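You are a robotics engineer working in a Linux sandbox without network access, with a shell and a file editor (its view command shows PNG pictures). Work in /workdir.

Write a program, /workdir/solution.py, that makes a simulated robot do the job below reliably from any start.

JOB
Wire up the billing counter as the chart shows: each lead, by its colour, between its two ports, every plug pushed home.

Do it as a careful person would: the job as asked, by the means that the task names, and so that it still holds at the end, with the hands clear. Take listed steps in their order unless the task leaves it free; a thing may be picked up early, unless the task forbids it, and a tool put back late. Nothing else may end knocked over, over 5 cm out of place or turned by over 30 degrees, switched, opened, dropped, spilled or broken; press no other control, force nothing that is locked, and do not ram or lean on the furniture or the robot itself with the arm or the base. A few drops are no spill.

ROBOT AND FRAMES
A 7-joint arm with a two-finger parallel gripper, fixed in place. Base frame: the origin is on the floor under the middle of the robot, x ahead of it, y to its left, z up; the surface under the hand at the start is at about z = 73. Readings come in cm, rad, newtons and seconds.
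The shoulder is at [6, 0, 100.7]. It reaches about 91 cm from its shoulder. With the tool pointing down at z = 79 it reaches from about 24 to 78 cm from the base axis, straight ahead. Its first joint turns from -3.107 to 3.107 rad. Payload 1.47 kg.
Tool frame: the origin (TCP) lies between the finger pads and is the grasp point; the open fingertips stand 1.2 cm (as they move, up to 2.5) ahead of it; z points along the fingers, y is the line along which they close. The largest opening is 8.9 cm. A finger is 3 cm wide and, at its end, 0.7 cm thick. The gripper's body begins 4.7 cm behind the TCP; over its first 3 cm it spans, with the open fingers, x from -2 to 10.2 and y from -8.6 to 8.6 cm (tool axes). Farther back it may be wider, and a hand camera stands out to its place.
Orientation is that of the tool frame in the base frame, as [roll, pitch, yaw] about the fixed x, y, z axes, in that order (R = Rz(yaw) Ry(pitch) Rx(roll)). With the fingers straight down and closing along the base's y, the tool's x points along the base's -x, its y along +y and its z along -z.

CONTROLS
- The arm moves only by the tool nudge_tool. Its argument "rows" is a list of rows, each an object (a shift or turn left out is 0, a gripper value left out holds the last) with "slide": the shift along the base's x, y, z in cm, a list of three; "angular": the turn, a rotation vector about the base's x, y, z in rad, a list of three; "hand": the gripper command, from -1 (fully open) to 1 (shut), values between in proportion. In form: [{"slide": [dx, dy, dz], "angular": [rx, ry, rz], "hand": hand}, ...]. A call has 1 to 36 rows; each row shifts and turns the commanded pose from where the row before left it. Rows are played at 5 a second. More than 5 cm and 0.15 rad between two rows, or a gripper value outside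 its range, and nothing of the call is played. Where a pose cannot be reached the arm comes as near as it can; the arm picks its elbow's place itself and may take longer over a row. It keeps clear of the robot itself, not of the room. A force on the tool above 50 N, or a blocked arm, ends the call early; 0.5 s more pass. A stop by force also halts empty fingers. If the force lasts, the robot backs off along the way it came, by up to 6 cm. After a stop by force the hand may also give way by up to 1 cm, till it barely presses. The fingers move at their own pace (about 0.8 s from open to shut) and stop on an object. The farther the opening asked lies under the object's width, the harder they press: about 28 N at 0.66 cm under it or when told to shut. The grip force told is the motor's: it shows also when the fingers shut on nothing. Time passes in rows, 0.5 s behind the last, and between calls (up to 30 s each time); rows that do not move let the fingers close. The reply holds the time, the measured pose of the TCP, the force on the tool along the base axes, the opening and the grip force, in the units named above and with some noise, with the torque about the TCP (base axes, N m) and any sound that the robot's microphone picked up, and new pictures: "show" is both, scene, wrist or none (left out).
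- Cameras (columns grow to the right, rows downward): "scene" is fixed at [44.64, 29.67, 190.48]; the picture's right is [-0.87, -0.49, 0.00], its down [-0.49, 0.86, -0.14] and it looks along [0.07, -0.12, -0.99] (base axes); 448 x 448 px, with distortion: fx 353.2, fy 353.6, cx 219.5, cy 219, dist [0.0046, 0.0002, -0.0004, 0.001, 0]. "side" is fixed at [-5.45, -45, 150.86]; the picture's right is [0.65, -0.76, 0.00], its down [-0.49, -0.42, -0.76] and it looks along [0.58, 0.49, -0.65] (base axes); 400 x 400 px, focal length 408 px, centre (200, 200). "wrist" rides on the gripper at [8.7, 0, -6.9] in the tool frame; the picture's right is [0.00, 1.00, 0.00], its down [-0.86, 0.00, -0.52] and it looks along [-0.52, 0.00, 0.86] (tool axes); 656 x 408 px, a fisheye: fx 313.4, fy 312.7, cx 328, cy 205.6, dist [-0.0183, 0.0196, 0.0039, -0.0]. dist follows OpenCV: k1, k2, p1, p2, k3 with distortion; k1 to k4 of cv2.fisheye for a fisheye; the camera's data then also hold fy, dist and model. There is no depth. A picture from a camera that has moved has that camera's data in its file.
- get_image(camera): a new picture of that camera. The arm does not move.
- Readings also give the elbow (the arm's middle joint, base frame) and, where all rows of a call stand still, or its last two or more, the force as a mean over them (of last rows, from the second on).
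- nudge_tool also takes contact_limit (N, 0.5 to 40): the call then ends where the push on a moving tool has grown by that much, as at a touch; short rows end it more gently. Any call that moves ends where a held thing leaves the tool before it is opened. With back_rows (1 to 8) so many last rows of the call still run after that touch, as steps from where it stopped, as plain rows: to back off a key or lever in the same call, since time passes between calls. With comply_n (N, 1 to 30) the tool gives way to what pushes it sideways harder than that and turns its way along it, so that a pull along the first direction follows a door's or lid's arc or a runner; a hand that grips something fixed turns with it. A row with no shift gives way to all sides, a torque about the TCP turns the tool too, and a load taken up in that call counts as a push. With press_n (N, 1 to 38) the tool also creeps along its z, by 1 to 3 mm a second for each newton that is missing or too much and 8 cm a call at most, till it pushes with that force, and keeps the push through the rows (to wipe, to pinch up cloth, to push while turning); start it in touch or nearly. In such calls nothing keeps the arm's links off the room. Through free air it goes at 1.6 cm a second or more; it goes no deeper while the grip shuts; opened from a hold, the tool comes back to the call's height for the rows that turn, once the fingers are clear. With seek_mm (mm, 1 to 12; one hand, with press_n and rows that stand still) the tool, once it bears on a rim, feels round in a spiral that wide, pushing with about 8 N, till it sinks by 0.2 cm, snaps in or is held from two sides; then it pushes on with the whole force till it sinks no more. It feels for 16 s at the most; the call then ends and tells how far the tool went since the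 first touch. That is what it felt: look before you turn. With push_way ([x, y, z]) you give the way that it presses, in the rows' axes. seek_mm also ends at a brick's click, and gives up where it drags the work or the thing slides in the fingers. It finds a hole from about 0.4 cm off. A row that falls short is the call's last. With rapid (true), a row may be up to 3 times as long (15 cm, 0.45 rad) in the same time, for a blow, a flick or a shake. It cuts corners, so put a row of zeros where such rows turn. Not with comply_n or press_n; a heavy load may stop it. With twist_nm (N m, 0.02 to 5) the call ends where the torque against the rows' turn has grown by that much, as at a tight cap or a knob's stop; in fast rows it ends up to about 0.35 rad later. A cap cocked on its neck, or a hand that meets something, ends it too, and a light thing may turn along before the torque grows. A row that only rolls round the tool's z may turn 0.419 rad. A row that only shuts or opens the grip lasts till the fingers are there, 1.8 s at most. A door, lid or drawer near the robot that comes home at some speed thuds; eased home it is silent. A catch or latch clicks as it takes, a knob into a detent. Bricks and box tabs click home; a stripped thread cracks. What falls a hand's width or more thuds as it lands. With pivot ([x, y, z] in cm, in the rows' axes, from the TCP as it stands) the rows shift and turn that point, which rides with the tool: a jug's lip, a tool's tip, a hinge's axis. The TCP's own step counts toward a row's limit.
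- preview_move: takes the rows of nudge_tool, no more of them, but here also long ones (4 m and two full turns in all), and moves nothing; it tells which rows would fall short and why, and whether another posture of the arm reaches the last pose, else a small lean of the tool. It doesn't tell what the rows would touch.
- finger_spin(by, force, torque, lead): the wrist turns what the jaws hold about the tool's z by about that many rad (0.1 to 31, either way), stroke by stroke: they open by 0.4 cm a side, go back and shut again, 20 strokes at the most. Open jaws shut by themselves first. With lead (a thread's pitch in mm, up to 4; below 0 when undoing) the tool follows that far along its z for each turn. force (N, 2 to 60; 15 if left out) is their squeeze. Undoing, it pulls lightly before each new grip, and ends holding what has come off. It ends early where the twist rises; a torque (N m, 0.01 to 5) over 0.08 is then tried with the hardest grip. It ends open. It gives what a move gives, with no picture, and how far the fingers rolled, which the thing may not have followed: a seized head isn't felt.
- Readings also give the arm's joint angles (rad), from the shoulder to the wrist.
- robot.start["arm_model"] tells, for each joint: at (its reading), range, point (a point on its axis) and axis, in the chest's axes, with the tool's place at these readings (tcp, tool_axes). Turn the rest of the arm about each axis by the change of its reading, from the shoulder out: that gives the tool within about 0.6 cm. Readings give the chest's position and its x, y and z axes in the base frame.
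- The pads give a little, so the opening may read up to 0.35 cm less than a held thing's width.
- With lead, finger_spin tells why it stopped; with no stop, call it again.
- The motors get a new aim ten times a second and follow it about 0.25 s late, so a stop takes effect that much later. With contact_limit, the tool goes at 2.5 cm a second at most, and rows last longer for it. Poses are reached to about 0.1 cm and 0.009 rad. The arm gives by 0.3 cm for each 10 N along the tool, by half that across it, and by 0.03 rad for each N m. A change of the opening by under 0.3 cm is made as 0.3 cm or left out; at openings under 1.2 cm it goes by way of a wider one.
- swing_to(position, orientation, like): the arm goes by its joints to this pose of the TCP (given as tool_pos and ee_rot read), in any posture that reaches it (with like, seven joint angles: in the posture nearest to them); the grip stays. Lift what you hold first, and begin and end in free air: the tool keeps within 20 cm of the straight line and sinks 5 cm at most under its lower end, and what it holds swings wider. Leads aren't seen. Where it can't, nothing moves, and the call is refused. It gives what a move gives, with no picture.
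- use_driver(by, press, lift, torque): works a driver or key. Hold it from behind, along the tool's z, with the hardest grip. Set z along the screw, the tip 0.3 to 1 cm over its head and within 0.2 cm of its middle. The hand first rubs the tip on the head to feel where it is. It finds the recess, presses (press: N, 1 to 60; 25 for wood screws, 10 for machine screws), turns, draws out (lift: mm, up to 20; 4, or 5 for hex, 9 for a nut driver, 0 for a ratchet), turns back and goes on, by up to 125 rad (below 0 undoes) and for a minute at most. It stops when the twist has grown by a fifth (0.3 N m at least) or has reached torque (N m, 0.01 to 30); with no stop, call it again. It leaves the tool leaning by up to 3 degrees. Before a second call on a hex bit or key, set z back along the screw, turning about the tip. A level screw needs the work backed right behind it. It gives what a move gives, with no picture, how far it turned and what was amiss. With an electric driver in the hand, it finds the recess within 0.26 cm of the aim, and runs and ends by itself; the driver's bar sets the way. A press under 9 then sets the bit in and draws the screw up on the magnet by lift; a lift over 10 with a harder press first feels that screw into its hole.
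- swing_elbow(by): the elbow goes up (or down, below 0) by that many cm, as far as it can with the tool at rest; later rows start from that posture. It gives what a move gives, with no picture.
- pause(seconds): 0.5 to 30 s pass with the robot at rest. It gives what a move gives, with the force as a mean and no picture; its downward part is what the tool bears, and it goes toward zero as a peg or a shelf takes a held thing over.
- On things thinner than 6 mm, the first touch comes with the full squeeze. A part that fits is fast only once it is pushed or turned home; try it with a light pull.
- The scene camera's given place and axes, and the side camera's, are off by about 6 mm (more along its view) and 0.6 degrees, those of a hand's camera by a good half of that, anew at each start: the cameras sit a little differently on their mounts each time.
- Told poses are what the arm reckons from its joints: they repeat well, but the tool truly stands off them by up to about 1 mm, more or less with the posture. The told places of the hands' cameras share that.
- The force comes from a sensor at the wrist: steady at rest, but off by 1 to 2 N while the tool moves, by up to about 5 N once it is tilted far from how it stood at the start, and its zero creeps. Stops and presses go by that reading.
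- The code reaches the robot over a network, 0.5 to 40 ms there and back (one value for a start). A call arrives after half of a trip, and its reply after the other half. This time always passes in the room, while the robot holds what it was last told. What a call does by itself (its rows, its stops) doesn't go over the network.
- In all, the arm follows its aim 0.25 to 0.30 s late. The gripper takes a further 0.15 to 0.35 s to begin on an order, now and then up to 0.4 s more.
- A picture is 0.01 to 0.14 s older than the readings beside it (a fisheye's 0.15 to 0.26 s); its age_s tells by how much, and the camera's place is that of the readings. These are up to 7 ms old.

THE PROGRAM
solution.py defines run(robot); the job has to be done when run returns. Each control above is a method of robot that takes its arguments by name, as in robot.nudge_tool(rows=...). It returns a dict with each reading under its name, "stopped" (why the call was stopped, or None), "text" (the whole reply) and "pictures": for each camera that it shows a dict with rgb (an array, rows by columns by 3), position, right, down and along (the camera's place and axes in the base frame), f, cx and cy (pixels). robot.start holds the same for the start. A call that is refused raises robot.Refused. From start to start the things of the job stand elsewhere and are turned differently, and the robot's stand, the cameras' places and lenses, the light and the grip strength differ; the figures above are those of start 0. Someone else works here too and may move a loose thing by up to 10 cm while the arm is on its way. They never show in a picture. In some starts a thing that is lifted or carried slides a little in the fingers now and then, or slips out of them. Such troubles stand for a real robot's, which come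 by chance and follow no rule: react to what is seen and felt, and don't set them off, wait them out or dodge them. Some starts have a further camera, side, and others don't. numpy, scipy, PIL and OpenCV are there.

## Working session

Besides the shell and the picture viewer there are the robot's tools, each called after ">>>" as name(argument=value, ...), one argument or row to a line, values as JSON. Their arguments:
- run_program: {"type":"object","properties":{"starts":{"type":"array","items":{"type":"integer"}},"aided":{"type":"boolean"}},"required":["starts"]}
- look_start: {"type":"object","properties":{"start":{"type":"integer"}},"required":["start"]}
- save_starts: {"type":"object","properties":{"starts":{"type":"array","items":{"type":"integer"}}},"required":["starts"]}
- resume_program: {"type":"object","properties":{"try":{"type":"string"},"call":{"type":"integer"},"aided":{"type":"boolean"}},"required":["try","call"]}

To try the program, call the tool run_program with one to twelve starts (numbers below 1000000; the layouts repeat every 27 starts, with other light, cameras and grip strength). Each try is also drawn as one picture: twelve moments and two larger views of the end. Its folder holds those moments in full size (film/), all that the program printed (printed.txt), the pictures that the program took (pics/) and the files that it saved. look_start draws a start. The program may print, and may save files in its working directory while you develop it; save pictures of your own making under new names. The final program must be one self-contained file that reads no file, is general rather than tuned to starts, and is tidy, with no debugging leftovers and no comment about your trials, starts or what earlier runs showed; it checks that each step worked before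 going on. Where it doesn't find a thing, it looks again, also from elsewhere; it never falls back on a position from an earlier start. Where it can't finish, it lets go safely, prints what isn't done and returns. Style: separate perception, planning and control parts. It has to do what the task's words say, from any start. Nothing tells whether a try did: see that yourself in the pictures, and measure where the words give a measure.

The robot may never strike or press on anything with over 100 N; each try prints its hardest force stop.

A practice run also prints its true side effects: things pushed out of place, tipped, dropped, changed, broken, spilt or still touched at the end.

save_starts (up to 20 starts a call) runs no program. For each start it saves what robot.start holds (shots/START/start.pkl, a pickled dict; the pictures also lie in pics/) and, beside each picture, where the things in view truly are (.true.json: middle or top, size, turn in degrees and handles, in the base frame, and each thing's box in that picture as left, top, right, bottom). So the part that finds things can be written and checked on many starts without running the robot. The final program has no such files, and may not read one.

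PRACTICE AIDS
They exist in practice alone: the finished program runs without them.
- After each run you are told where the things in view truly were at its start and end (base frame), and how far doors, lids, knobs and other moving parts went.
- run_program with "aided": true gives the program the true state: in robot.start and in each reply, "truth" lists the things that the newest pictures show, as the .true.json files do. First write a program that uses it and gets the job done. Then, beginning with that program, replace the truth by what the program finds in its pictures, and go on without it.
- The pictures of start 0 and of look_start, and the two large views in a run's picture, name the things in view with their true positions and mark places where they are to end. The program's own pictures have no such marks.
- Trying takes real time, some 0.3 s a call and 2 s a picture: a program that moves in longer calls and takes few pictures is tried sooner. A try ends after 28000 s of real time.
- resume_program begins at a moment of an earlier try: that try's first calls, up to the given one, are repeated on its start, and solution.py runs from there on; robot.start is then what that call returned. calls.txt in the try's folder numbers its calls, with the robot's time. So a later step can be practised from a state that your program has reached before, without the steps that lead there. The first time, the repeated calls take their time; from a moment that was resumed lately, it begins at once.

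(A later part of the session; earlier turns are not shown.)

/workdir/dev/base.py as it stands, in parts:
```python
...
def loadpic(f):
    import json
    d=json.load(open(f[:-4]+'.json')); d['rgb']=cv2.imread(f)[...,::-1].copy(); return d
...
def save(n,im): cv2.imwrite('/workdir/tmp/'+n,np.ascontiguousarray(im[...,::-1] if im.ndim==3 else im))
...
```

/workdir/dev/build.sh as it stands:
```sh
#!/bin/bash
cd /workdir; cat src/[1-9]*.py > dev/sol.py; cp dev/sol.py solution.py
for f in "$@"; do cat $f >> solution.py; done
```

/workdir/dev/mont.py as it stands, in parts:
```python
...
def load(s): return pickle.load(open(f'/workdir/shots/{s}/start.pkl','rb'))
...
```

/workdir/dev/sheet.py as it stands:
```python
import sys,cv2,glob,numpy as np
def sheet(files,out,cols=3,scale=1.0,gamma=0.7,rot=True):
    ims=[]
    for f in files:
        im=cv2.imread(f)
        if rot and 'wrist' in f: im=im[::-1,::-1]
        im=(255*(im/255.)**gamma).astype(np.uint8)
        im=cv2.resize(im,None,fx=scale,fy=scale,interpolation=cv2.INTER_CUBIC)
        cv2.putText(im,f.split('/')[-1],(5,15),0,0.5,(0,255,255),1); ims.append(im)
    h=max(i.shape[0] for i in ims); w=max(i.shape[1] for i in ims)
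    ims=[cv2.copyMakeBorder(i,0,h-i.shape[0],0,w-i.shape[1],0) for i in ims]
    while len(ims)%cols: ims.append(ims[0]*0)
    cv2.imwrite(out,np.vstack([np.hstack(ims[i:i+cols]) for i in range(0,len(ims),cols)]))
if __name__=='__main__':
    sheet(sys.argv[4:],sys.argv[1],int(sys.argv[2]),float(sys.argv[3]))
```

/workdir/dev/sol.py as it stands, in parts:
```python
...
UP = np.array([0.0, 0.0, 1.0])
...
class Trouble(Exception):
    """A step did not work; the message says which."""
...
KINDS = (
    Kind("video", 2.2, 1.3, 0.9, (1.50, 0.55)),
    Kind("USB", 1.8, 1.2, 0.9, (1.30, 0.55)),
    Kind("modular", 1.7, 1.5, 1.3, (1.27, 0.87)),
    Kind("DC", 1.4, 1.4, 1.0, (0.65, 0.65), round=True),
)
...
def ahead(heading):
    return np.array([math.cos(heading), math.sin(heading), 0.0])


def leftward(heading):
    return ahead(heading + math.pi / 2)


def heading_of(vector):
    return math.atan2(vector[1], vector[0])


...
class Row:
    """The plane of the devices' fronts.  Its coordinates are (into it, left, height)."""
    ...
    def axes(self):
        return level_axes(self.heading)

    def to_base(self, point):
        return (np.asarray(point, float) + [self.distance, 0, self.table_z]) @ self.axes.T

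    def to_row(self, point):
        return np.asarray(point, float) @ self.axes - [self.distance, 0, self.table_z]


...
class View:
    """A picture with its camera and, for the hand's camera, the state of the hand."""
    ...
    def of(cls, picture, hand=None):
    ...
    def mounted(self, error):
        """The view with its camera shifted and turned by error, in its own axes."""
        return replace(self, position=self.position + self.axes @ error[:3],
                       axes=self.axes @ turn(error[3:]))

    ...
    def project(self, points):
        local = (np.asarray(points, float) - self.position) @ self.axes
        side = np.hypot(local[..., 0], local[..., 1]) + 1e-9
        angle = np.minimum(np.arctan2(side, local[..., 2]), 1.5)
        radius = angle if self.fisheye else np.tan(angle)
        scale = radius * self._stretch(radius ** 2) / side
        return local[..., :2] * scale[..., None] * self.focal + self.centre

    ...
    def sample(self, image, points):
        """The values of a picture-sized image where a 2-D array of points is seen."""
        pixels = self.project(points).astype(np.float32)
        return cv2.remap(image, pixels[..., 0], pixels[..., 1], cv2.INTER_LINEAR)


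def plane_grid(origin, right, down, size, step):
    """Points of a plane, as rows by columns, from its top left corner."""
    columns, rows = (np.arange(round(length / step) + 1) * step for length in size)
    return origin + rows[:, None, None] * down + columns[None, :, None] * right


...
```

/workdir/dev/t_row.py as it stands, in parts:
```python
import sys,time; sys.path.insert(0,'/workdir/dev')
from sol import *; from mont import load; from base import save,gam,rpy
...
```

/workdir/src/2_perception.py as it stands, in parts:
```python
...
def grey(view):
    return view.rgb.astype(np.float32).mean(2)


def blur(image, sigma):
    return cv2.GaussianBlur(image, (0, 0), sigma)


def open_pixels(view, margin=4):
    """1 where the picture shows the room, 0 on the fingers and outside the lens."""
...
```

View /workdir/tmp/s.png

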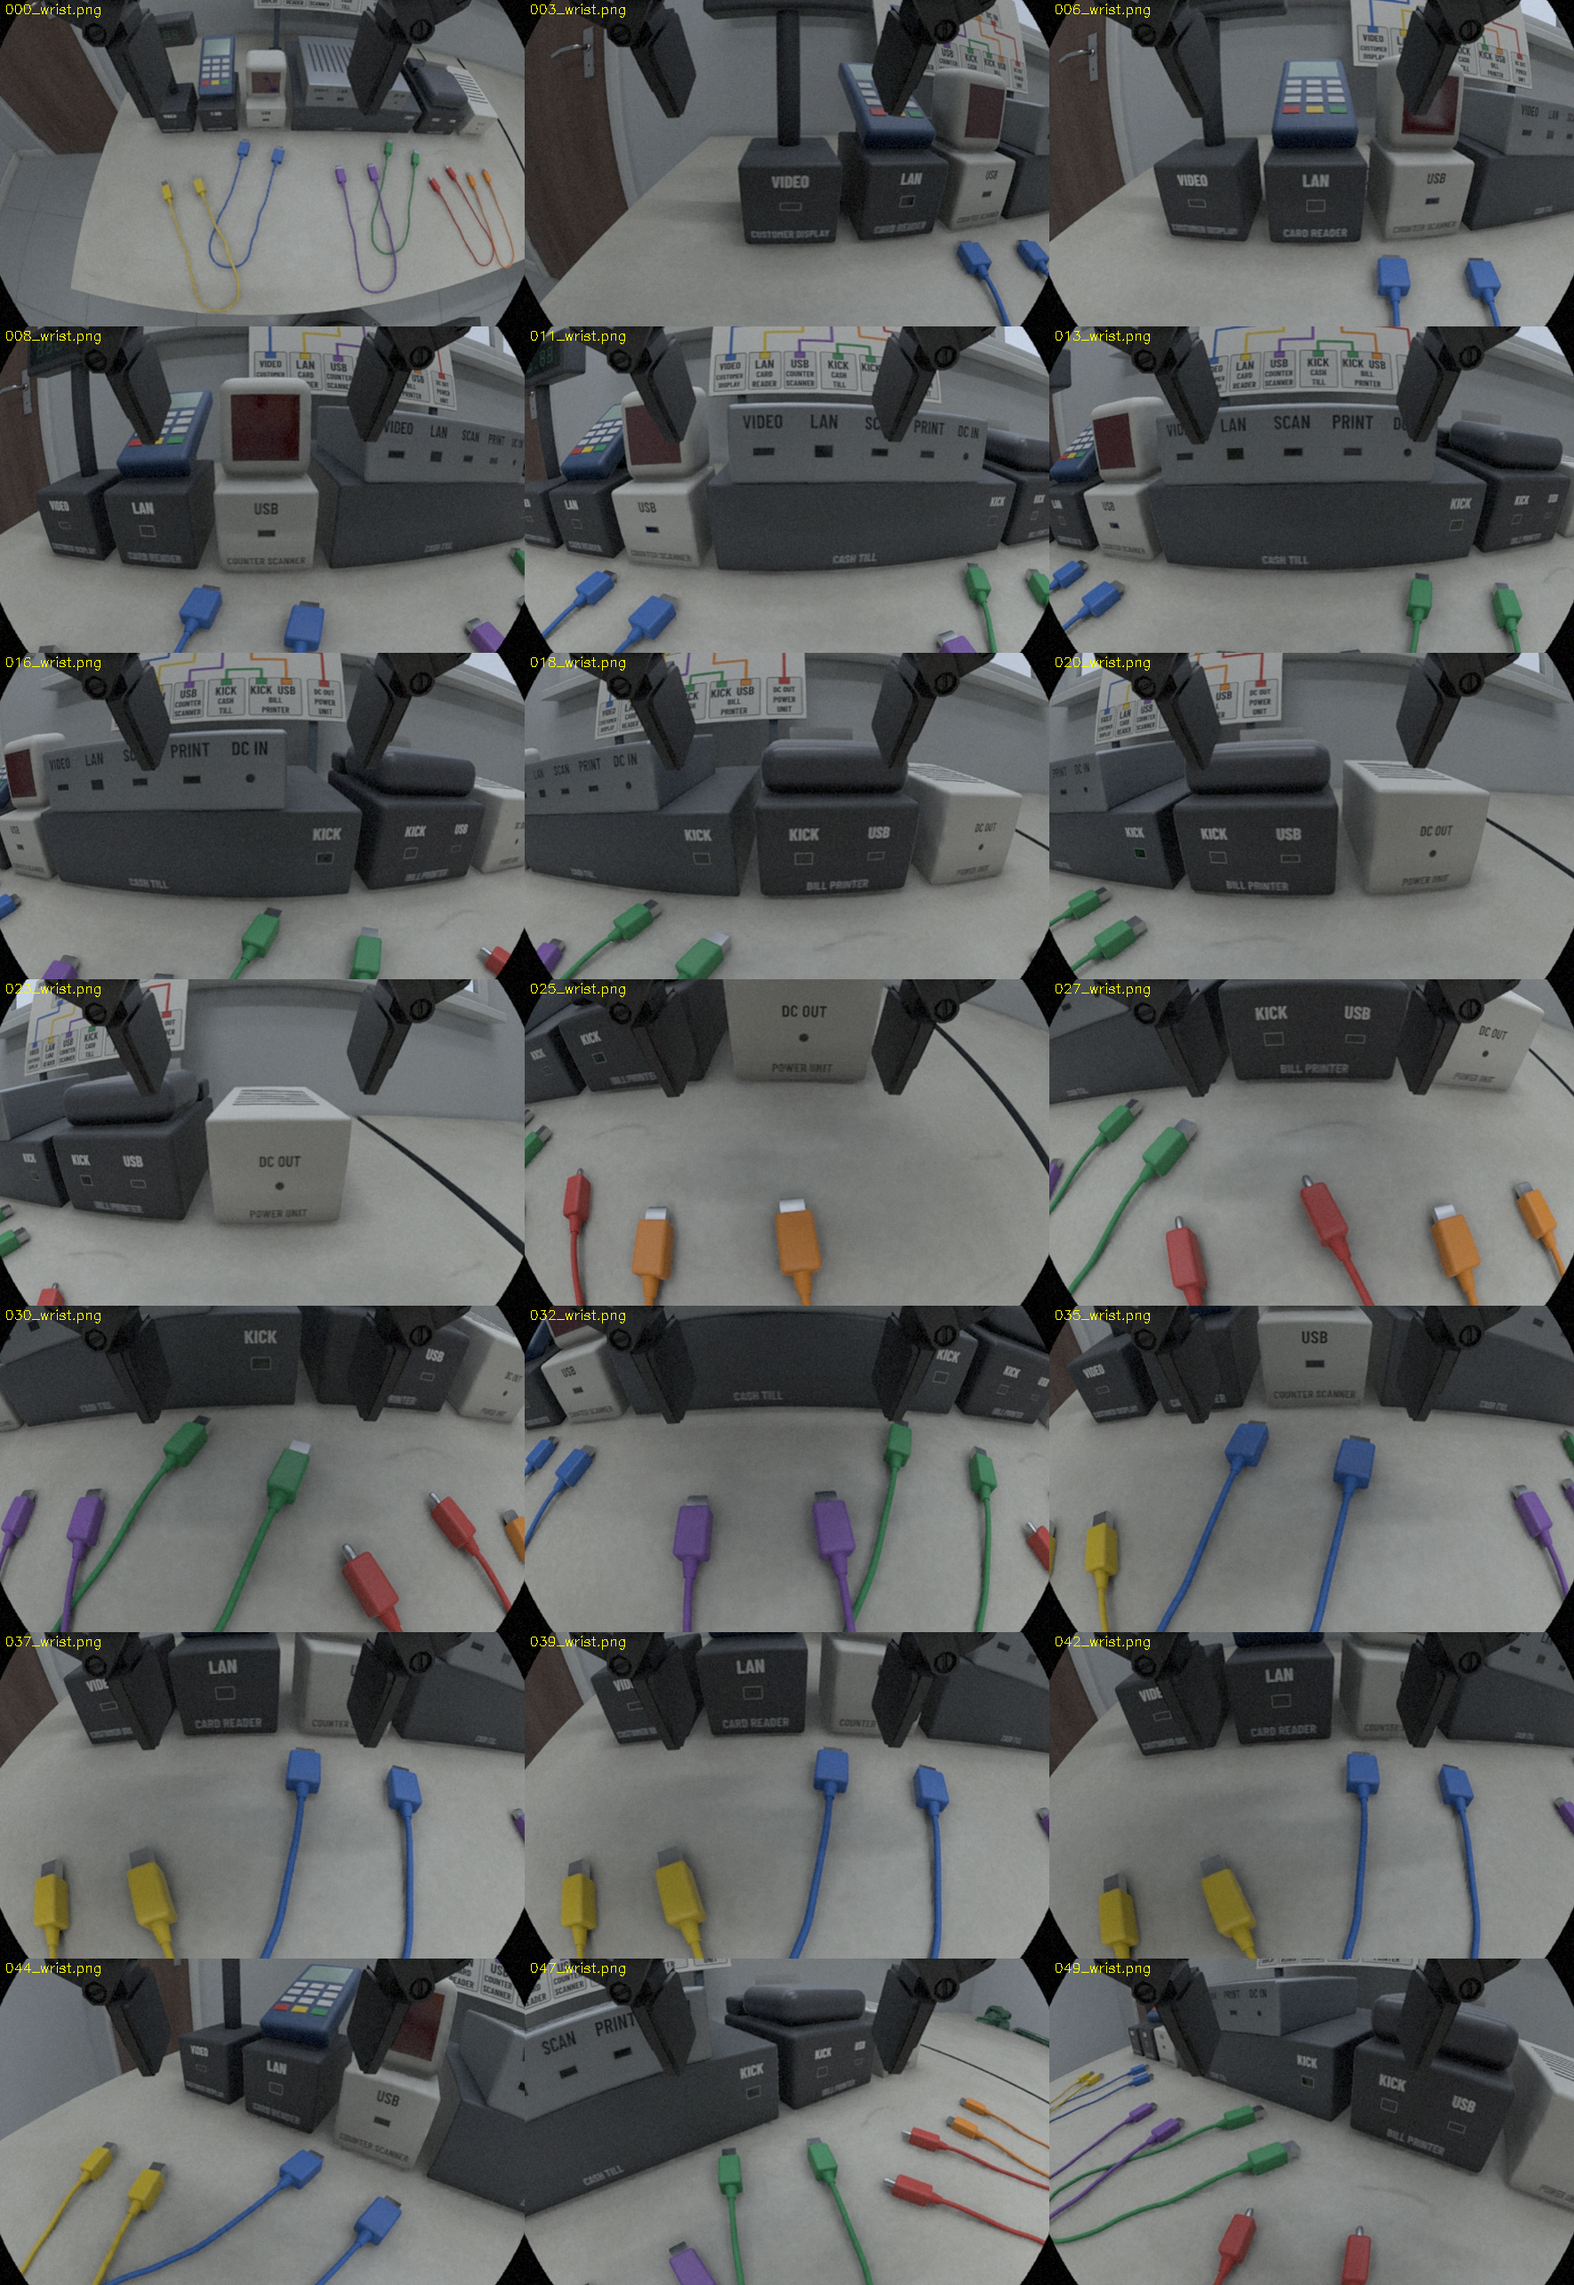

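```bash
cd /workdir; python dev/sheet.py tmp/s.png 3 0.9 runs/006_start0/pics/*wrist.png; cat runs/006_start0/printed.txt | cut -c1-200 | head -50; python - <<'E'
import pickle
d=pickle.load(open('/workdir/shots/0/start.pkl','rb'))
for k,v in d.items():
    if k!='pictures': print(k,repr(v)[:900])
print({k:v for k,v in d['pictures']['wrist'].items() if k!='rgb'})
E
```

```text
go [49.01 14.74 81.9 ] t 2.4 pos [49.04, 14.69, 81.92] rot [3.141, 0.262, -3.07] F [-0.7, 0.5, -0.2] gap 3.56 0.1 q [0.555, 0.091, -0.22, 2.515, -0.171, 0.29, -2.717] None
nudge None t 3.1 pos [49.03, 14.73, 81.94] rot [3.141, 0.264, -3.07] F [-0.5, 0.5, 0.0] gap 3.56 0.0 q [0.557, 0.091, -0.222, 2.515, -0.175, 0.288, -2.712] None
go [49.01 14.74 75.9 ] t 4.5 pos [49.05, 14.73, 75.86] rot [3.141, 0.264, -3.07] F [-0.4, 0.6, 0.0] gap 3.56 0.0 q [0.532, 0.283, -0.199, 2.515, -0.169, 0.096, -2.698] None
go [49.01 14.74 75.9 ] t 5.3 pos [49.0, 14.73, 75.83] rot [3.141, 0.264, -3.07] F [-0.5, 0.4, 0.0] gap 3.56 0.0 q [0.534, 0.283, -0.201, 2.517, -0.169, 0.096, -2.698] None
nudge None t 6.0 pos [49.01, 14.73, 75.84] rot [3.141, 0.264, -3.07] F [-0.3, 0.4, 0.0] gap 3.56 0.1 q [0.534, 0.283, -0.201, 2.517, -0.169, 0.096, -2.698] None
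nudge None t 7.4 pos [49.0, 14.69, 75.94] rot [-3.14, 0.258, -3.073] F [-0.5, 0.5, 0.0] gap 1.82 28.0 q [0.536, 0.279, -0.202, 2.515, -0.169, 0.106, -2.695] None
nudge None t 8.2 pos [49.0, 14.69, 75.94] rot [-3.14, 0.258, -3.073] F [-0.5, 0.5, 0.0] gap 1.82 27.7 q [0.536, 0.279, -0.202, 2.515, -0.169, 0.106, -2.695] None
in hand [-1.7771081   0.          2.88896207]
go [49.   14.69 79.94] t 8.9 pos [48.95, 14.66, 79.87] rot [-3.138, 0.258, -3.073] F [-0.8, 0.2, 0.0] gap 1.82 28.0 q [0.532, 0.15, -0.199, 2.519, -0.183, 0.23, -2.697] None
nudge None t 9.7 pos [48.99, 14.68, 79.87] rot [-3.14, 0.258, -3.073] F [-0.6, 0.2, -0.3] gap 1.82 27.4 q [0.532, 0.152, -0.199, 2.519, -0.183, 0.229, -2.697] None
go [54.93 29.53 79.41] t 11.8 pos [54.89, 29.49, 79.44] rot [3.138, 0.269, -3.141] F [-0.5, 0.5, -0.2] gap 1.82 27.9 q [0.749, 0.463, -0.185, 2.051, -0.157, 0.414, -2.414] None
nudge None t 13.4 pos [54.95, 29.62, 79.44] rot [3.138, 0.269, -3.141] F [-0.7, 0.4, 0.0] gap 1.82 28.0 q [0.749, 0.466, -0.185, 2.046, -0.157, 0.417, -2.412] None
go [57.63 29.53 79.41] t 14.3 pos [57.62, 29.49, 79.38] rot [-3.14, 0.262, -3.14] F [-0.6, 0.5, -0.3] gap 1.82 27.4 q [0.695, 0.525, -0.159, 1.943, -0.134, 0.461, -2.463] None
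go [57.63 29.53 79.41] t 15.1 pos [57.61, 29.5, 79.51] rot [-3.14, 0.262, -3.14] F [-0.6, 0.4, -0.3] gap 1.82 28.0 q [0.695, 0.522, -0.159, 1.944, -0.136, 0.463, -2.463] None
nudge None t 15.8 pos [57.61, 29.5, 79.49] rot [-3.14, 0.262, -3.14] F [-0.5, 0.3, -0.3] gap 1.82 28.7 q [0.695, 0.524, -0.159, 1.944, -0.136, 0.463, -2.463] None
nudge None t 17.0 pos [57.69, 29.53, 79.5] rot [-3.14, 0.262, -3.14] F [-0.3, 0.2, -0.3] gap 1.82 28.0 q [0.695, 0.525, -0.159, 1.939, -0.134, 0.464, -2.463] None
[-1.23525625e+00 -6.75633395e-04  8.99242940e-02] [-0.05, -0.05, -0.01] []
nudge None t 18.2 pos [57.85, 29.51, 79.48] rot [-3.14, 0.262, -3.14] F [-0.7, 0.1, -0.4] gap 1.82 28.0 q [0.691, 0.529, -0.157, 1.936, -0.134, 0.466, -2.464] None
[-1.07525625 -0.02067563  0.06992429] [-0.02, -0.1, 0.0] []
nudge None t 19.3 pos [57.91, 29.55, 79.45] rot [-3.14, 0.262, -3.14] F [-0.5, 0.4, -0.5] gap 1.82 28.0 q [0.691, 0.531, -0.157, 1.93, -0.134, 0.468, -2.466] None
[-1.01525625  0.01932437  0.03992429] [-0.06, -0.09, -0.01] []
nudge None t 20.5 pos [58.06, 29.48, 79.43] rot [-3.14, 0.26, -3.14] F [-0.9, 0.2, -0.5] gap 1.82 28.4 q [0.688, 0.534, -0.155, 1.925, -0.133, 0.469, -2.47] None
[-0.86992132 -0.05068306  0.01499948] [-0.05, -0.13, 0.0] []
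nudge None t 21.7 pos [58.08, 29.51, 79.38] rot [-3.14, 0.256, -3.14] F [-2.1, 0.0, -2.2] gap 1.82 27.6 q [0.686, 0.538, -0.154, 1.922, -0.131, 0.475, -2.471] None
[-0.85928096 -0.02069797 -0.04482211] [-0.07, 0.03, -0.02] []
nudge None t 22.8 pos [58.13, 29.53, 79.39] rot [-3.14, 0.256, -3.14] F [-3.1, 0.6, -2.7] gap 1.82 27.7 q [0.682, 0.538, -0.152, 1.92, -0.129, 0.475, -2.475] None
[-8.09280963e-01 -6.97969931e-04 -3.48221133e-02] [-0.05, 0.05, 0.0] []
nudge None t 24.0 pos [58.21, 29.53, 79.37] rot [-3.14, 0.255, -3.14] F [-5.0, -0.3, -1.8] gap 1.82 27.8 q [0.681, 0.541, -0.15, 1.915, -0.127, 0.48, -2.475] None
[-7.31627007e-01 -7.01706370e-04 -5.72716553e-02] [-0.05, 0.07, -0.03] []
nudge None t 25.1 pos [58.23, 29.54, 79.37] rot [-3.138, 0.255, -3.14] F [-5.8, -0.3, -1.5] gap 1.82 27.4 q [0.681, 0.541, -0.15, 1.913, -0.127, 0.482, -2.475] None
[-0.71162158  0.00352039 -0.05725716] [-0.08, 0.07, -0.03] []
nudge None t 26.3 pos [58.28, 29.55, 79.39] rot [-3.138, 0.253, -3.14] F [-7.4, -0.3, -0.9] gap 1.82 28.5 q [0.679, 0.543, -0.148, 1.909, -0.127, 0.483, -2.478] None
[-0.66632099  0.01351291 -0.04214919] [-0.07, 0.08, -0.03] []
nudge None t 27.5 pos [58.3, 29.55, 79.39] rot [-3.138, 0.252, -3.14] F [-8.2, -0.6, -0.5] gap 1.82 28.4 q [0.677, 0.545, -0.147, 1.908, -0.126, 0.485, -2.478] None
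[-0.64867435  0.01350916 -0.04459168] [-0.08, 0.1, -0.04] []
nudge None t 28.6 pos [58.31, 29.55, 79.39] rot [-3.138, 0.252, -3.14] F [-8.7, -0.7, -0.5] gap 1.82 28.1 q [0.677, 0.545, -0.147, 1.906, -0.126, 0.487, -2.478] None
[-0.63867435  0.01350916 -0.04459168] [-0.1, 0.09, -0.05] []
nudge None t 29.8 pos [58.36, 29.59, 79.41] rot [-3.14, 0.246, 3.136] F [-11.3, -1.2, 0.8] gap 1.82 28.0 q [0.674, 0.548, -0.145, 1.897, -0.12, 0.496, -2.477] None
[-0.60291924  0.04182485 -0.03921161] [-0.1, 0.18, -0.06] []
nudge None t 31.0 pos [58.43, 29.61, 79.4] rot [-3.138, 0.246, 3.136] F [-12.0, -1.8, 0.8] gap 1.82 27.2 q [0.674, 0.55, -0.143, 1.894, -0.12, 0.499, -2.477] None
[-0.5329552   0.05604706 -0.04919708] [-0.11, 0.16, -0.08] []
nudge None t 32.1 pos [58.46, 29.61, 79.4] rot [-3.138, 0.244, 3.136] F [-13.6, -1.8, 1.4] gap 1.82 27.9 q [0.672, 0.552, -0.141, 1.89, -0.119, 0.503, -2.48] None
[-0.50769837  0.05607358 -0.05404662] [-0.11, 0.17, -0.07] []
nudge None t 33.3 pos [58.47, 29.61, 79.4] rot [-3.138, 0.243, 3.136] F [-14.2, -1.8, 1.6] gap 1.82 28.7 q [0.672, 0.552, -0.141, 1.888, -0.119, 0.503, -2.48] None
[-0.50007359  0.05608687 -0.05646783] [-0.13, 0.19, -0.09] []
nudge None t 34.4 pos [58.49, 29.63, 79.42] rot [-3.136, 0.243, 3.136] F [-15.7, -2.8, 2.4] gap 1.82 28.4 q [0.672, 0.553, -0.141, 1.887, -0.119, 0.508, -2.48] None
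[-0.48011229  0.07030913 -0.03644208] [-0.13, 0.2, -0.1] []
nudge None t 35.6 pos [58.5, 29.63, 79.42] rot [-3.136, 0.239, 3.138] F [-18.6, -3.2, 3.7] gap 1.82 27.5 q [0.668, 0.555, -0.14, 1.883, -0.119, 0.511, -2.482] None
[-0.47958279  0.07518318 -0.0461031 ] [-0.14, 0.2, -0.12] []
nudge None t 36.8 pos [58.5, 29.63, 79.42] rot [-3.136, 0.239, 3.138] F [-18.5, -3.2, 3.7] gap 1.82 27.8 q [0.668, 0.555, -0.14, 1.883, -0.119, 0.511, -2.482] None
stopped None
text 'time_s: 0.0\ntool_pos: [36.08, 30.58, 109.62]\nee_rot: [3.14, 0.0, -3.14]\nforce: [0.0, 0.0, 0.0]\nwrist_torque: [0.0, 0.0, 0.0]\nfinger_gap: 8.88\ngrasp_force: 0.0\njoint angles: [0.785, -0.166, 0.007, 1.85, 0.002, 1.456, -2.351]\nelbow: [6.21, 0.31, 130.51]\nchest position: [-0.02, -0.02, 100.69]\nchest axes: [[1.0, 0.0004, 0.0], [-0.0004, 1.0, 0.0], [0.0, 0.0, 1.0]]'
time_s 0.0
tool_pos [36.08, 30.58, 109.62]
ee_rot [3.14, 0.0, -3.14]
force [0.0, 0.0, 0.0]
wrist_torque [0.0, 0.0, 0.0]
finger_gap 8.88
grasp_force 0.0
joint angles [0.785, -0.166, 0.007, 1.85, 0.002, 1.456, -2.351]
elbow [6.21, 0.31, 130.51]
chest position [-0.02, -0.02, 100.69]
chest axes [[1.0, 0.0004, 0.0], [-0.0004, 1.0, 0.0], [0.0, 0.0, 1.0]]
arm_model {'at': [0.78575, -0.16563, 0.00611, 1.84953, 0.00209, 1.4563, -2.35166], 'range': [[-3.05433, 3.05433], [-2.02458, 2.05949], [-3.05433, 3.05433], [-0.05236, 3.15905], [-3.05433, 3.05433], [-1.65806, 3.10669], [-3.05433, 3.05433]], 'point': [[6.0, 0.0, 0.0], [6.0, 0.0, 0.0], [2.59, -3.42, 28.9], [6.22, 0.27, 29.76], [30.74, 25.11, 33.6], [30.74, 25.11, 33.6], [36.09, 30.54, 23.91]], 'axis': [[0.0, 0.0, 1.0], [-0.7074, 0.7069, 0.0], [-0.1165, -0.1166, 0.9863], [-0.7116, 0.7025, -0.001], [0.6981, 0.707, -0.1129], [-0.7115, 0.7027, 0.001], [0.0002, 0.0017, -1.0]], 'slides': [False, False, False,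 False, False, False, False], 'tcp': [36.09, 30.56, 8.93], 'tool_axes': [[-1.0, -0.0018, -0.0002], [-0.0018, 1.0, 0.0017], [0.0002, 0.0017, -1.0]]}
{'position': array([ 27.36,  30.51, 116.58]), 'right': array([-0.0021,  1.    , -0.001 ]), 'down': array([0.8556, 0.0024, 0.5177]), 'along': array([ 5.177e-01,  2.000e-04, -8.556e-01]), 'f': 313.4, 'cx': 328.0, 'cy': 205.6, 'fy': 312.7, 'dist': array([-0.0183,  0.0196,  0.0039, -0.    ]), 'model': 'fisheye', 'age_s': 0.189}
```

View /workdir/tmp/s.png

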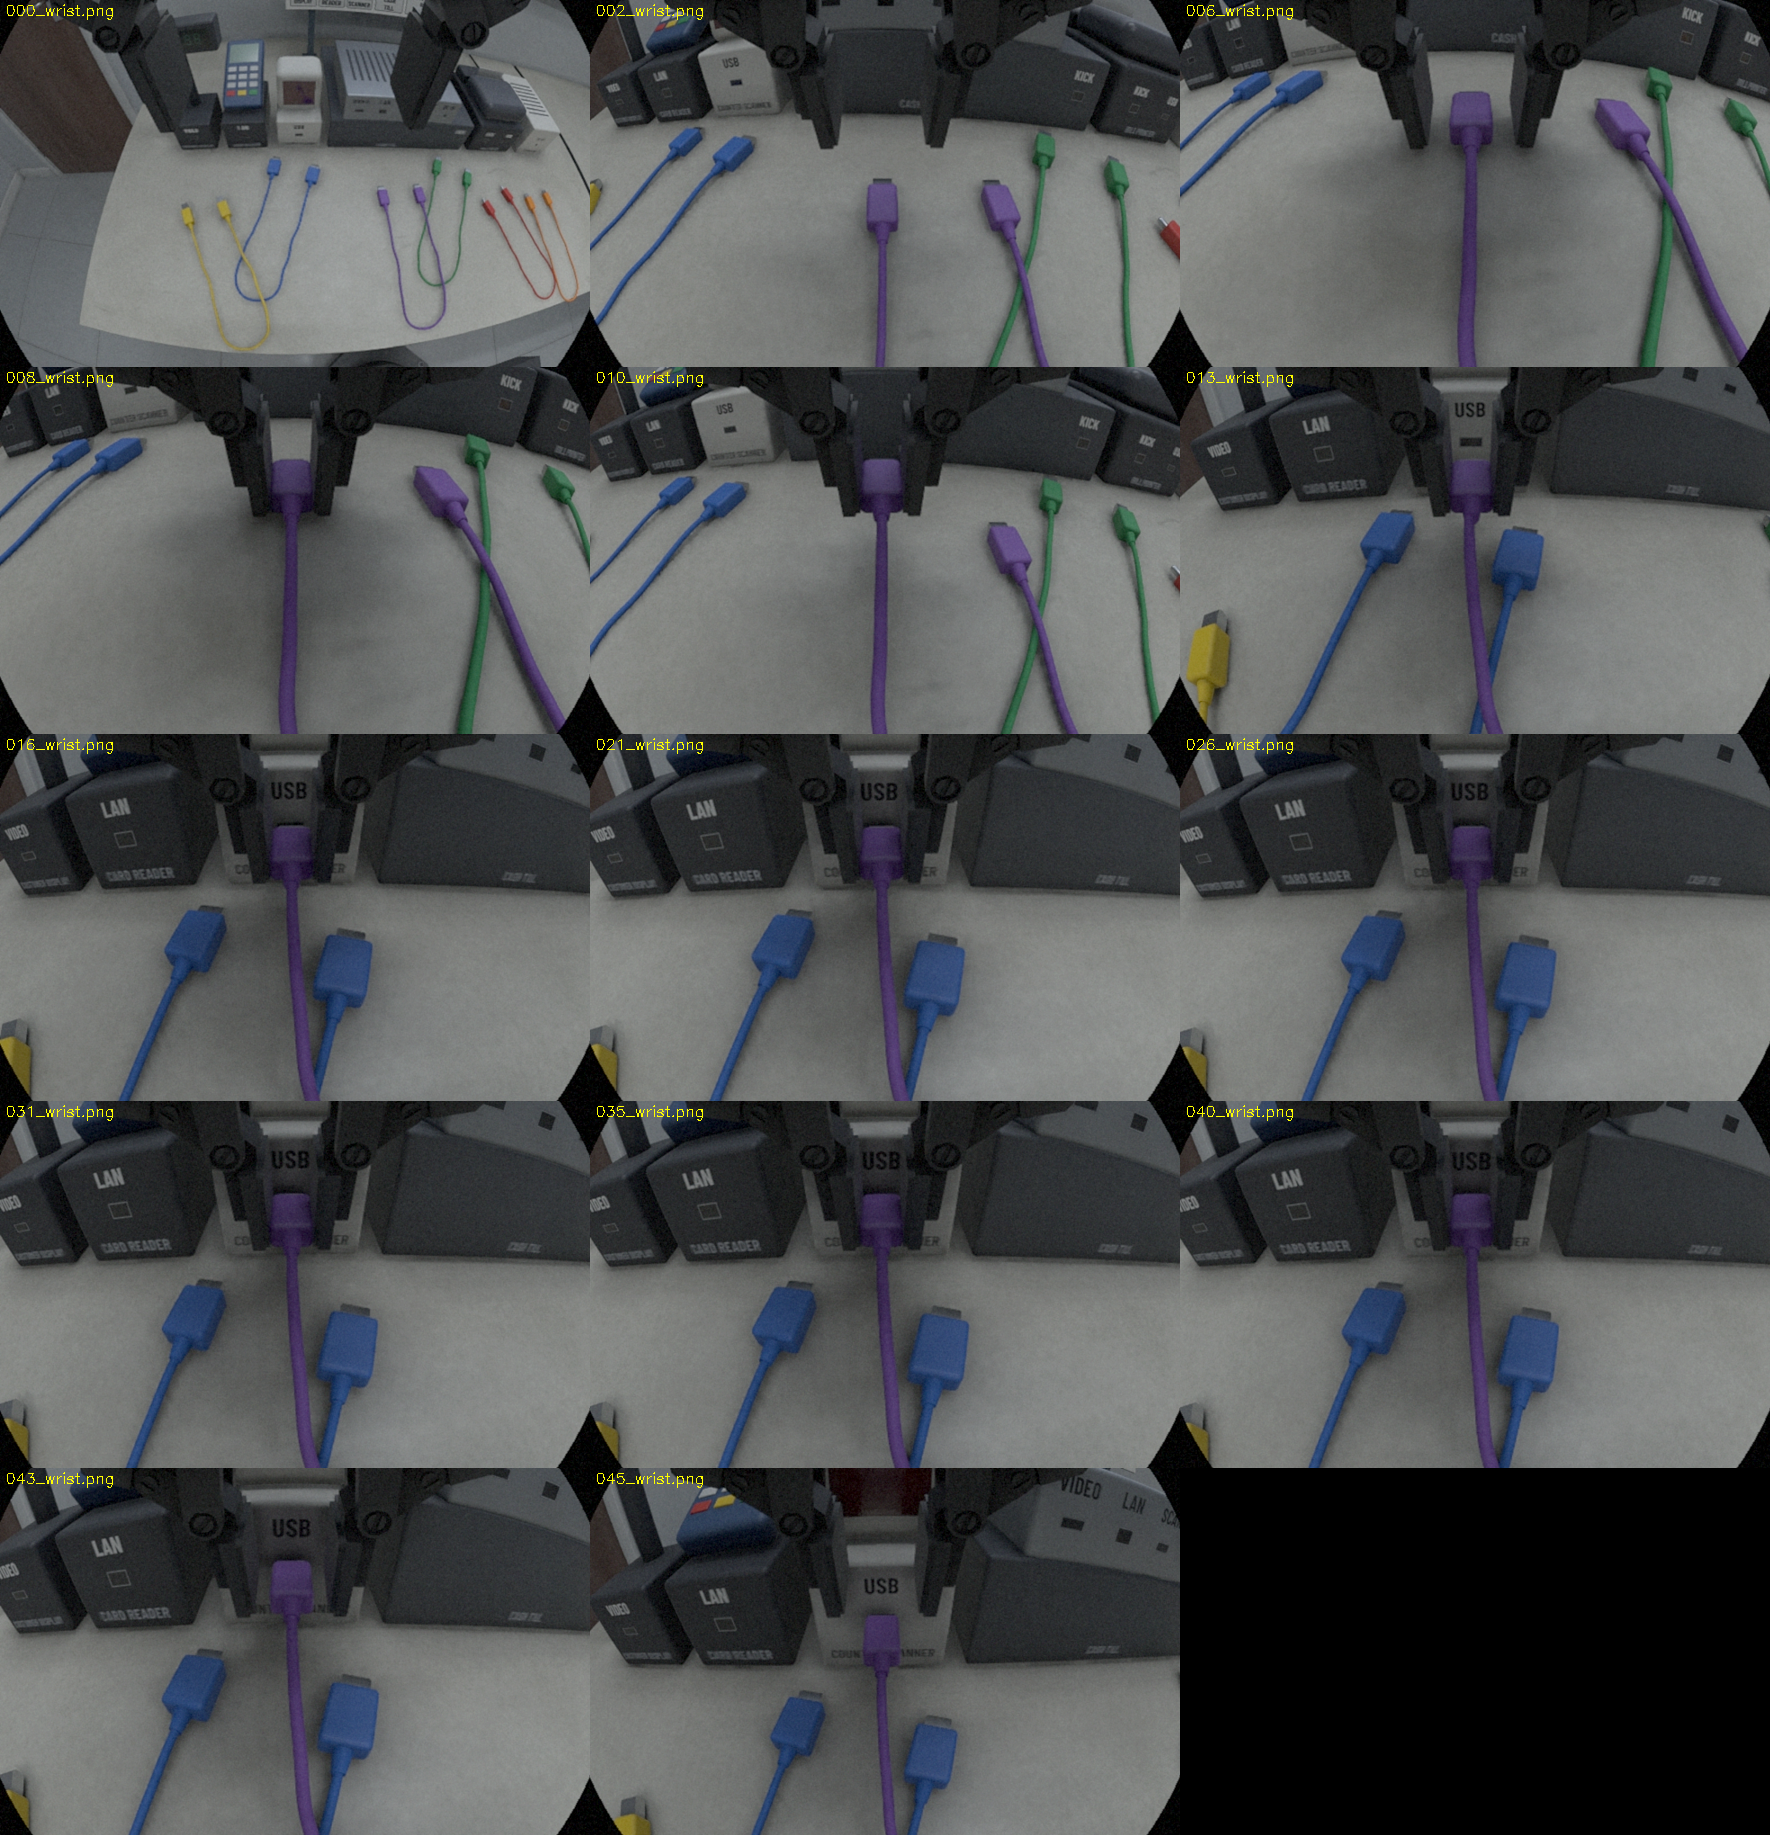

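```bash
cd /workdir; cat >> src/2_perception.py <<'E'


# --- labels and ports ----------------------------------------------------------

FACE_STEP = 0.04
LABEL_RISE = 2.1
PATCH_HALF = (2.0, 2.0)


@dataclass(frozen=True, eq=False)
class Port:
    """A port's centre, and how the face looks around the point midway to its label."""
    centre: np.ndarray
    anchor: np.ndarray
    patch: np.ndarray


def face_grid(row, middle, half):
    """Points of an upright window on the devices' fronts, as seen from before them."""
    left = leftward(row.heading)
    return plane_grid(middle + half[0] * left + half[1] * UP, -left, -UP, 2 * np.array(half), FACE_STEP)


def face_detail(view, grid, margin=3):
    """The fine detail that a view shows in a window, and where the window is visible."""
    image, seen = view.sample(grey(view), grid), view.sample(open_pixels(view, margin), grid) > 0.99
    weight = seen.astype(np.float32)
    fine, coarse = (blur(image * weight, sigma) / (blur(weight, sigma) + 1e-6) for sigma in (1.2, 7.0))
    return (fine - coarse) / (coarse + 10) * weight, weight


def find_labels(view, row):
    """Points of the fronts, near the camera, where there seems to be a word."""
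    middle = row.to_base([0, row.to_row(view.position)[1], 9.5])
    grid = face_grid(row, middle, (17.0, 6.0))
    detail, seen = face_detail(view, grid)
    slope = cv2.Sobel(np.clip(detail, -0.3, 0.3), cv2.CV_32F, 1, 0) / 8
    window = (round(0.8 / FACE_STEP),) * 2
    strokes = np.minimum(*(cv2.blur(np.maximum(sign * slope, 0), window) for sign in (1, -1)))
    strokes = cv2.blur(cv2.erode(strokes, np.ones((1, round(0.7 / FACE_STEP)))), (round(1.5 / FACE_STEP), 5))
    peaks = strokes >= cv2.dilate(strokes, np.ones((round(3.0 / FACE_STEP), round(4.5 / FACE_STEP))))
    whole = cv2.erode(seen, np.ones((round(1.6 / FACE_STEP), round(2.6 / FACE_STEP))), borderValue=0) > 0
    return grid[peaks & whole & (strokes > 0.008)]


def locate_patch(view, row, anchor, patch, reach):
    """Where on the face a view shows a patch that is expected at anchor, and how well it fits."""
    detail, seen = face_detail(view, face_grid(row, anchor, np.add(PATCH_HALF, reach)))

    def sums(image, template):
        return cv2.matchTemplate(image, template, cv2.TM_CCORR)

    energy = sums(seen, patch ** 2)
    match = sums(detail, patch) / np.sqrt(np.maximum(energy * sums(detail ** 2, np.ones_like(patch)), 1e-6))
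    match[energy < 0.25 * np.sum(patch ** 2)] = 0
    down, right = np.unravel_index(match.argmax(), match.shape)
    if not (0 < down < match.shape[0] - 1 and 0 < right < match.shape[1] - 1):
        return anchor, 0.0
    shift = (peak_at(match[down], right), peak_at(match[:, right], down))
    right_by, down_by = np.array(shift) * FACE_STEP - reach
    return anchor - right_by * leftward(row.heading) - down_by * UP, float(match.max())


def peak_at(values, index):
    """The place of a maximum between its neighbours."""
    before, top, after = values[index - 1:index + 2]
    return index + 0.5 * (before - after) / min(before - 2 * top + after, -1e-9)


def frontal(view, row, point):
    """How finely a view resolves the face at a point."""
    sight = point - view.position
    return max(sight @ ahead(row.heading), 0) ** 2 / (sight @ sight) ** 2


def fuse_patch(views, row, anchor):
    grid = face_grid(row, anchor, PATCH_HALF)
    weights = np.array([frontal(view, row, anchor) for view in views]) ** 2
    total = count = 1e-9
    for view, weight in zip(views, weights / weights.max()):
        if weight > 0.05:
            detail, seen = face_detail(view, grid)
            total, count = total + weight * detail, count + weight * seen
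    return np.float32(total / count)


def track(views, row, source, anchor, reach):
    """The pixels at which the views see the patch that one of them shows at anchor."""
    patch = face_detail(views[source], face_grid(row, anchor, PATCH_HALF))[0]
    pixels = {source: views[source].project(anchor)}
    for index, view in enumerate(views):
        if index != source and frontal(view, row, anchor) > 0.2 * frontal(views[source], row, anchor):
            point, fit = locate_patch(view, row, anchor, patch, reach)
            if fit > 0.72:
                pixels[index] = view.project(point)
    return pixels


def adjust(views, tracks, points, mount):
    """The points and the camera's mounting error that best explain the tracks."""
    seen = [[index for index, pixels in enumerate(tracks) if number in pixels] for number in range(len(views))]

    def misfit(values):
        places = values[6:].reshape(-1, 3)
        errors = [(view.mounted(values[:6]).project(places[some]) - [tracks[index][number] for index in some]).ravel()
                  for number, (view, some) in enumerate(zip(views, seen)) if some]
        return np.concatenate(errors + [values[:3] / 0.4, values[3:6] / 0.01, 0.01 * (places - points).ravel()])

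    values = least_squares(misfit, np.concatenate([mount, np.ravel(points)]), loss="soft_l1", f_scale=0.7,
                           x_scale="jac", max_nfev=30).x
    return values[6:].reshape(-1, 3), values[:6]


def fit_front(points, row):
    """The upright plane that holds most of the points, and which points those are."""
    best = np.zeros(len(points), bool)
    for first, second in itertools.combinations(points, 2):
        normal = leftward(heading_of(second - first))
        if abs(normal @ ahead(row.heading)) > 0.99:
            best = max(best, np.abs((points - first) @ normal) < 0.35, key=np.sum)
    if best.sum() < 4:
        raise Trouble("the fronts of the devices were not found")
    local = row.to_row(points[best])
    heading = row.heading - math.atan(np.polyfit(local[:, 1], local[:, 0], 1)[0])
    return replace(row, heading=heading, distance=float(np.mean(points[best] @ ahead(heading)))), best


def find_opening(patch):
    """The middle of the port's outline in a patch (right, down), and how clear that outline is."""
    down, right = (np.abs(slope) for slope in np.gradient(patch))
    best = None
    for kind in KINDS:
        half = np.array(kind.opening) / 2 / FACE_STEP
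        size = np.arange(-24, 25)
        x, y = np.meshgrid(size, size)
        if kind.round:
            ring = np.exp(-0.5 * ((np.hypot(x, y) - half[0]) / 2) ** 2)
            sides = [(right, ring * (x > np.abs(y))), (right, ring * (-x > np.abs(y))),
                     (down, ring * (y > np.abs(x))), (down, ring * (-y > np.abs(x)))]
        else:
            sides = [(right, np.exp(-0.5 * ((x - sign * half[0]) / 2) ** 2) * (np.abs(y) < half[1])) for sign in (1, -1)]
            sides += [(down, np.exp(-0.5 * ((y - sign * half[1]) / 2) ** 2) * (np.abs(x) < half[0])) for sign in (1, -1)]
        score = np.prod([cv2.filter2D(slope, -1, np.float32(side / side.sum())).clip(0) for slope, side in sides], 0) ** 0.25
        middle = np.round((np.array(PATCH_HALF) + [0, LABEL_RISE / 2]) / FACE_STEP).astype(int)
        window = score[middle[1] - 12:middle[1] + 13, middle[0] - 22:middle[0] + 23]
        y, x = np.unravel_index(window.argmax(), window.shape) + middle[::-1] - [12, 22]
        if best is None or score[y, x] > best[1]:
            best = np.array([peak_at(score[y], x), peak_at(score[:, x], y)]) * FACE_STEP - PATCH_HALF, score[y, x], kind
    return best


def survey_ports(raw_views, row):
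    """From views along the row: its plane, its ports, and the mounting error of the hand's camera."""
    mount = np.zeros(6)
    seeds = [(index, label - UP * LABEL_RISE / 2) for index, view in enumerate(raw_views)
             for label in find_labels(view, row)]
    seeds.sort(key=lambda seed: -frontal(raw_views[seed[0]], row, seed[1]))
    chosen = []
    for source, anchor in seeds:
        if all(np.linalg.norm(anchor - other) > 2.2 for _, other in chosen):
            chosen.append((source, anchor))
    sources, points = np.array([source for source, _ in chosen]), np.array([anchor for _, anchor in chosen])
    for reach in (1.6, 0.6):
        views = [view.mounted(mount) for view in raw_views]
        tracks = [track(views, row, source, anchor, reach) for source, anchor in zip(sources, points)]
        kept = [index for index, pixels in enumerate(tracks) if len(pixels) >= 2]
        if len(kept) < 4:
            raise Trouble("too few port labels were seen")
        points, mount = adjust(raw_views, [tracks[index] for index in kept], points[kept], mount)
        row, on_front = fit_front(points, row)
        sources, points = sources[kept][on_front], points[on_front]
    views, ports = [view.mounted(mount) for view in raw_views], []
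    for anchor in row.to_base(row.to_row(points) * [0, 1, 1]):
        offset, clearness, kind = find_opening(fuse_patch(views, row, anchor))
        centre = anchor - offset[0] * leftward(row.heading) - offset[1] * UP
        print(np.round(row.to_row(centre), 2), round(float(clearness), 4), kind.name)
        if clearness > 0.01 and all(np.linalg.norm(centre - port.centre) > 2 for port in ports):
            anchor = centre + UP * LABEL_RISE / 2
            ports.append(Port(centre, anchor, fuse_patch(views, row, anchor)))
    return row, ports, mount
E
bash dev/build.sh; cat > dev/t_surv0.py <<'E'
import sys,glob,time; sys.path.insert(0,'/workdir/dev')
from sol import *; from base import loadpic,save,gam
np.set_printoptions(precision=3,suppress=True,linewidth=200)
Rc=np.array([[0,1,0],[-0.856,0,-0.517],[-0.517,0,0.856]]).T
def mk(f,gap=8.88):
    v=View.of(loadpic(f)); R=v.axes@Rc.T; return replace(v,hand=(v.position-R@[8.7,0,-6.9],R,gap))
if __name__=='__main__':
    V=[mk(f) for f in sorted(glob.glob('/workdir/runs/005_start0/pics/*wrist.png'))[1:]]
    V=V[:9]+V[-3:]
    row=Row(0.02,60.5)
    t=time.time()
    for v in V: print(np.round(row.to_row(find_labels(v,row))[:,1:],1).tolist())
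    print(time.time()-t)
    row,ports,m=survey_ports(V,row); print(row,m,time.time()-t)
    save('s.png',cv2.resize(np.clip(128+200*np.hstack([p.patch for p in ports]),0,255).astype(np.uint8),None,fx=1.5,fy=1.5))
E
python dev/t_surv0.py
```

```text
[[43.3, 9.7], [39.5, 7.1], [48.6, 6.9]]
[[38.4, 7.0], [29.1, 6.9], [47.6, 6.7]]
[[15.0, 12.9], [41.9, 7.1], [38.0, 6.8], [28.4, 6.8]]
[[29.2, 13.1], [2.2, 12.9], [14.3, 12.7], [18.2, 12.7], [27.7, 6.6]]
[[9.9, 12.7], [5.8, 12.7], [-3.8, 6.5]]
[[1.5, 12.7], [13.6, 12.6], [-12.1, 6.7], [-4.2, 6.4]]
[[0.9, 12.5], [-18.5, 6.3], [-12.5, 6.3], [-4.4, 6.2]]
[[-4.6, 6.4], [-31.1, 6.4], [-18.7, 6.2], [-12.6, 6.1]]
[[-25.4, 11.0], [-36.9, 9.5], [-18.7, 6.4], [-31.1, 6.3]]
[[41.6, 7.8], [37.8, 7.1], [28.2, 6.9], [41.7, 4.3]]
[[-3.6, 6.5]]
[[-8.8, 7.1], [-18.7, 6.5], [-4.7, 6.4], [-4.9, 4.3]]
0.78167724609375
[ 0.   19.41 10.59] 0.0846 video
[ 0.    2.59 10.58] 0.0744 DC
[ 0.   10.99 10.59] 0.0919 USB
[-0.   15.21 10.58] 0.0896 modular
[ 0.    6.79 10.58] 0.0851 USB
[ 0.   49.52  4.17] 0.0706 video
[ 0.   39.52  4.18] 0.0765 modular
[ 0.   29.52  4.16] 0.085 USB
[ -0.   -17.53   4.2 ] 0.0709 USB
[  0.   -11.52   4.18] 0.0729 modular
[  0.   -29.52   4.19] 0.0779 DC
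[ 0.   -3.22  4.18] 0.0652 modular
Row(heading=0.000725429916230649, distance=61.423697589680394, table_z=73.0) [-0.042  0.077  0.341 -0.002 -0.003  0.012] 5.784852743148804
```

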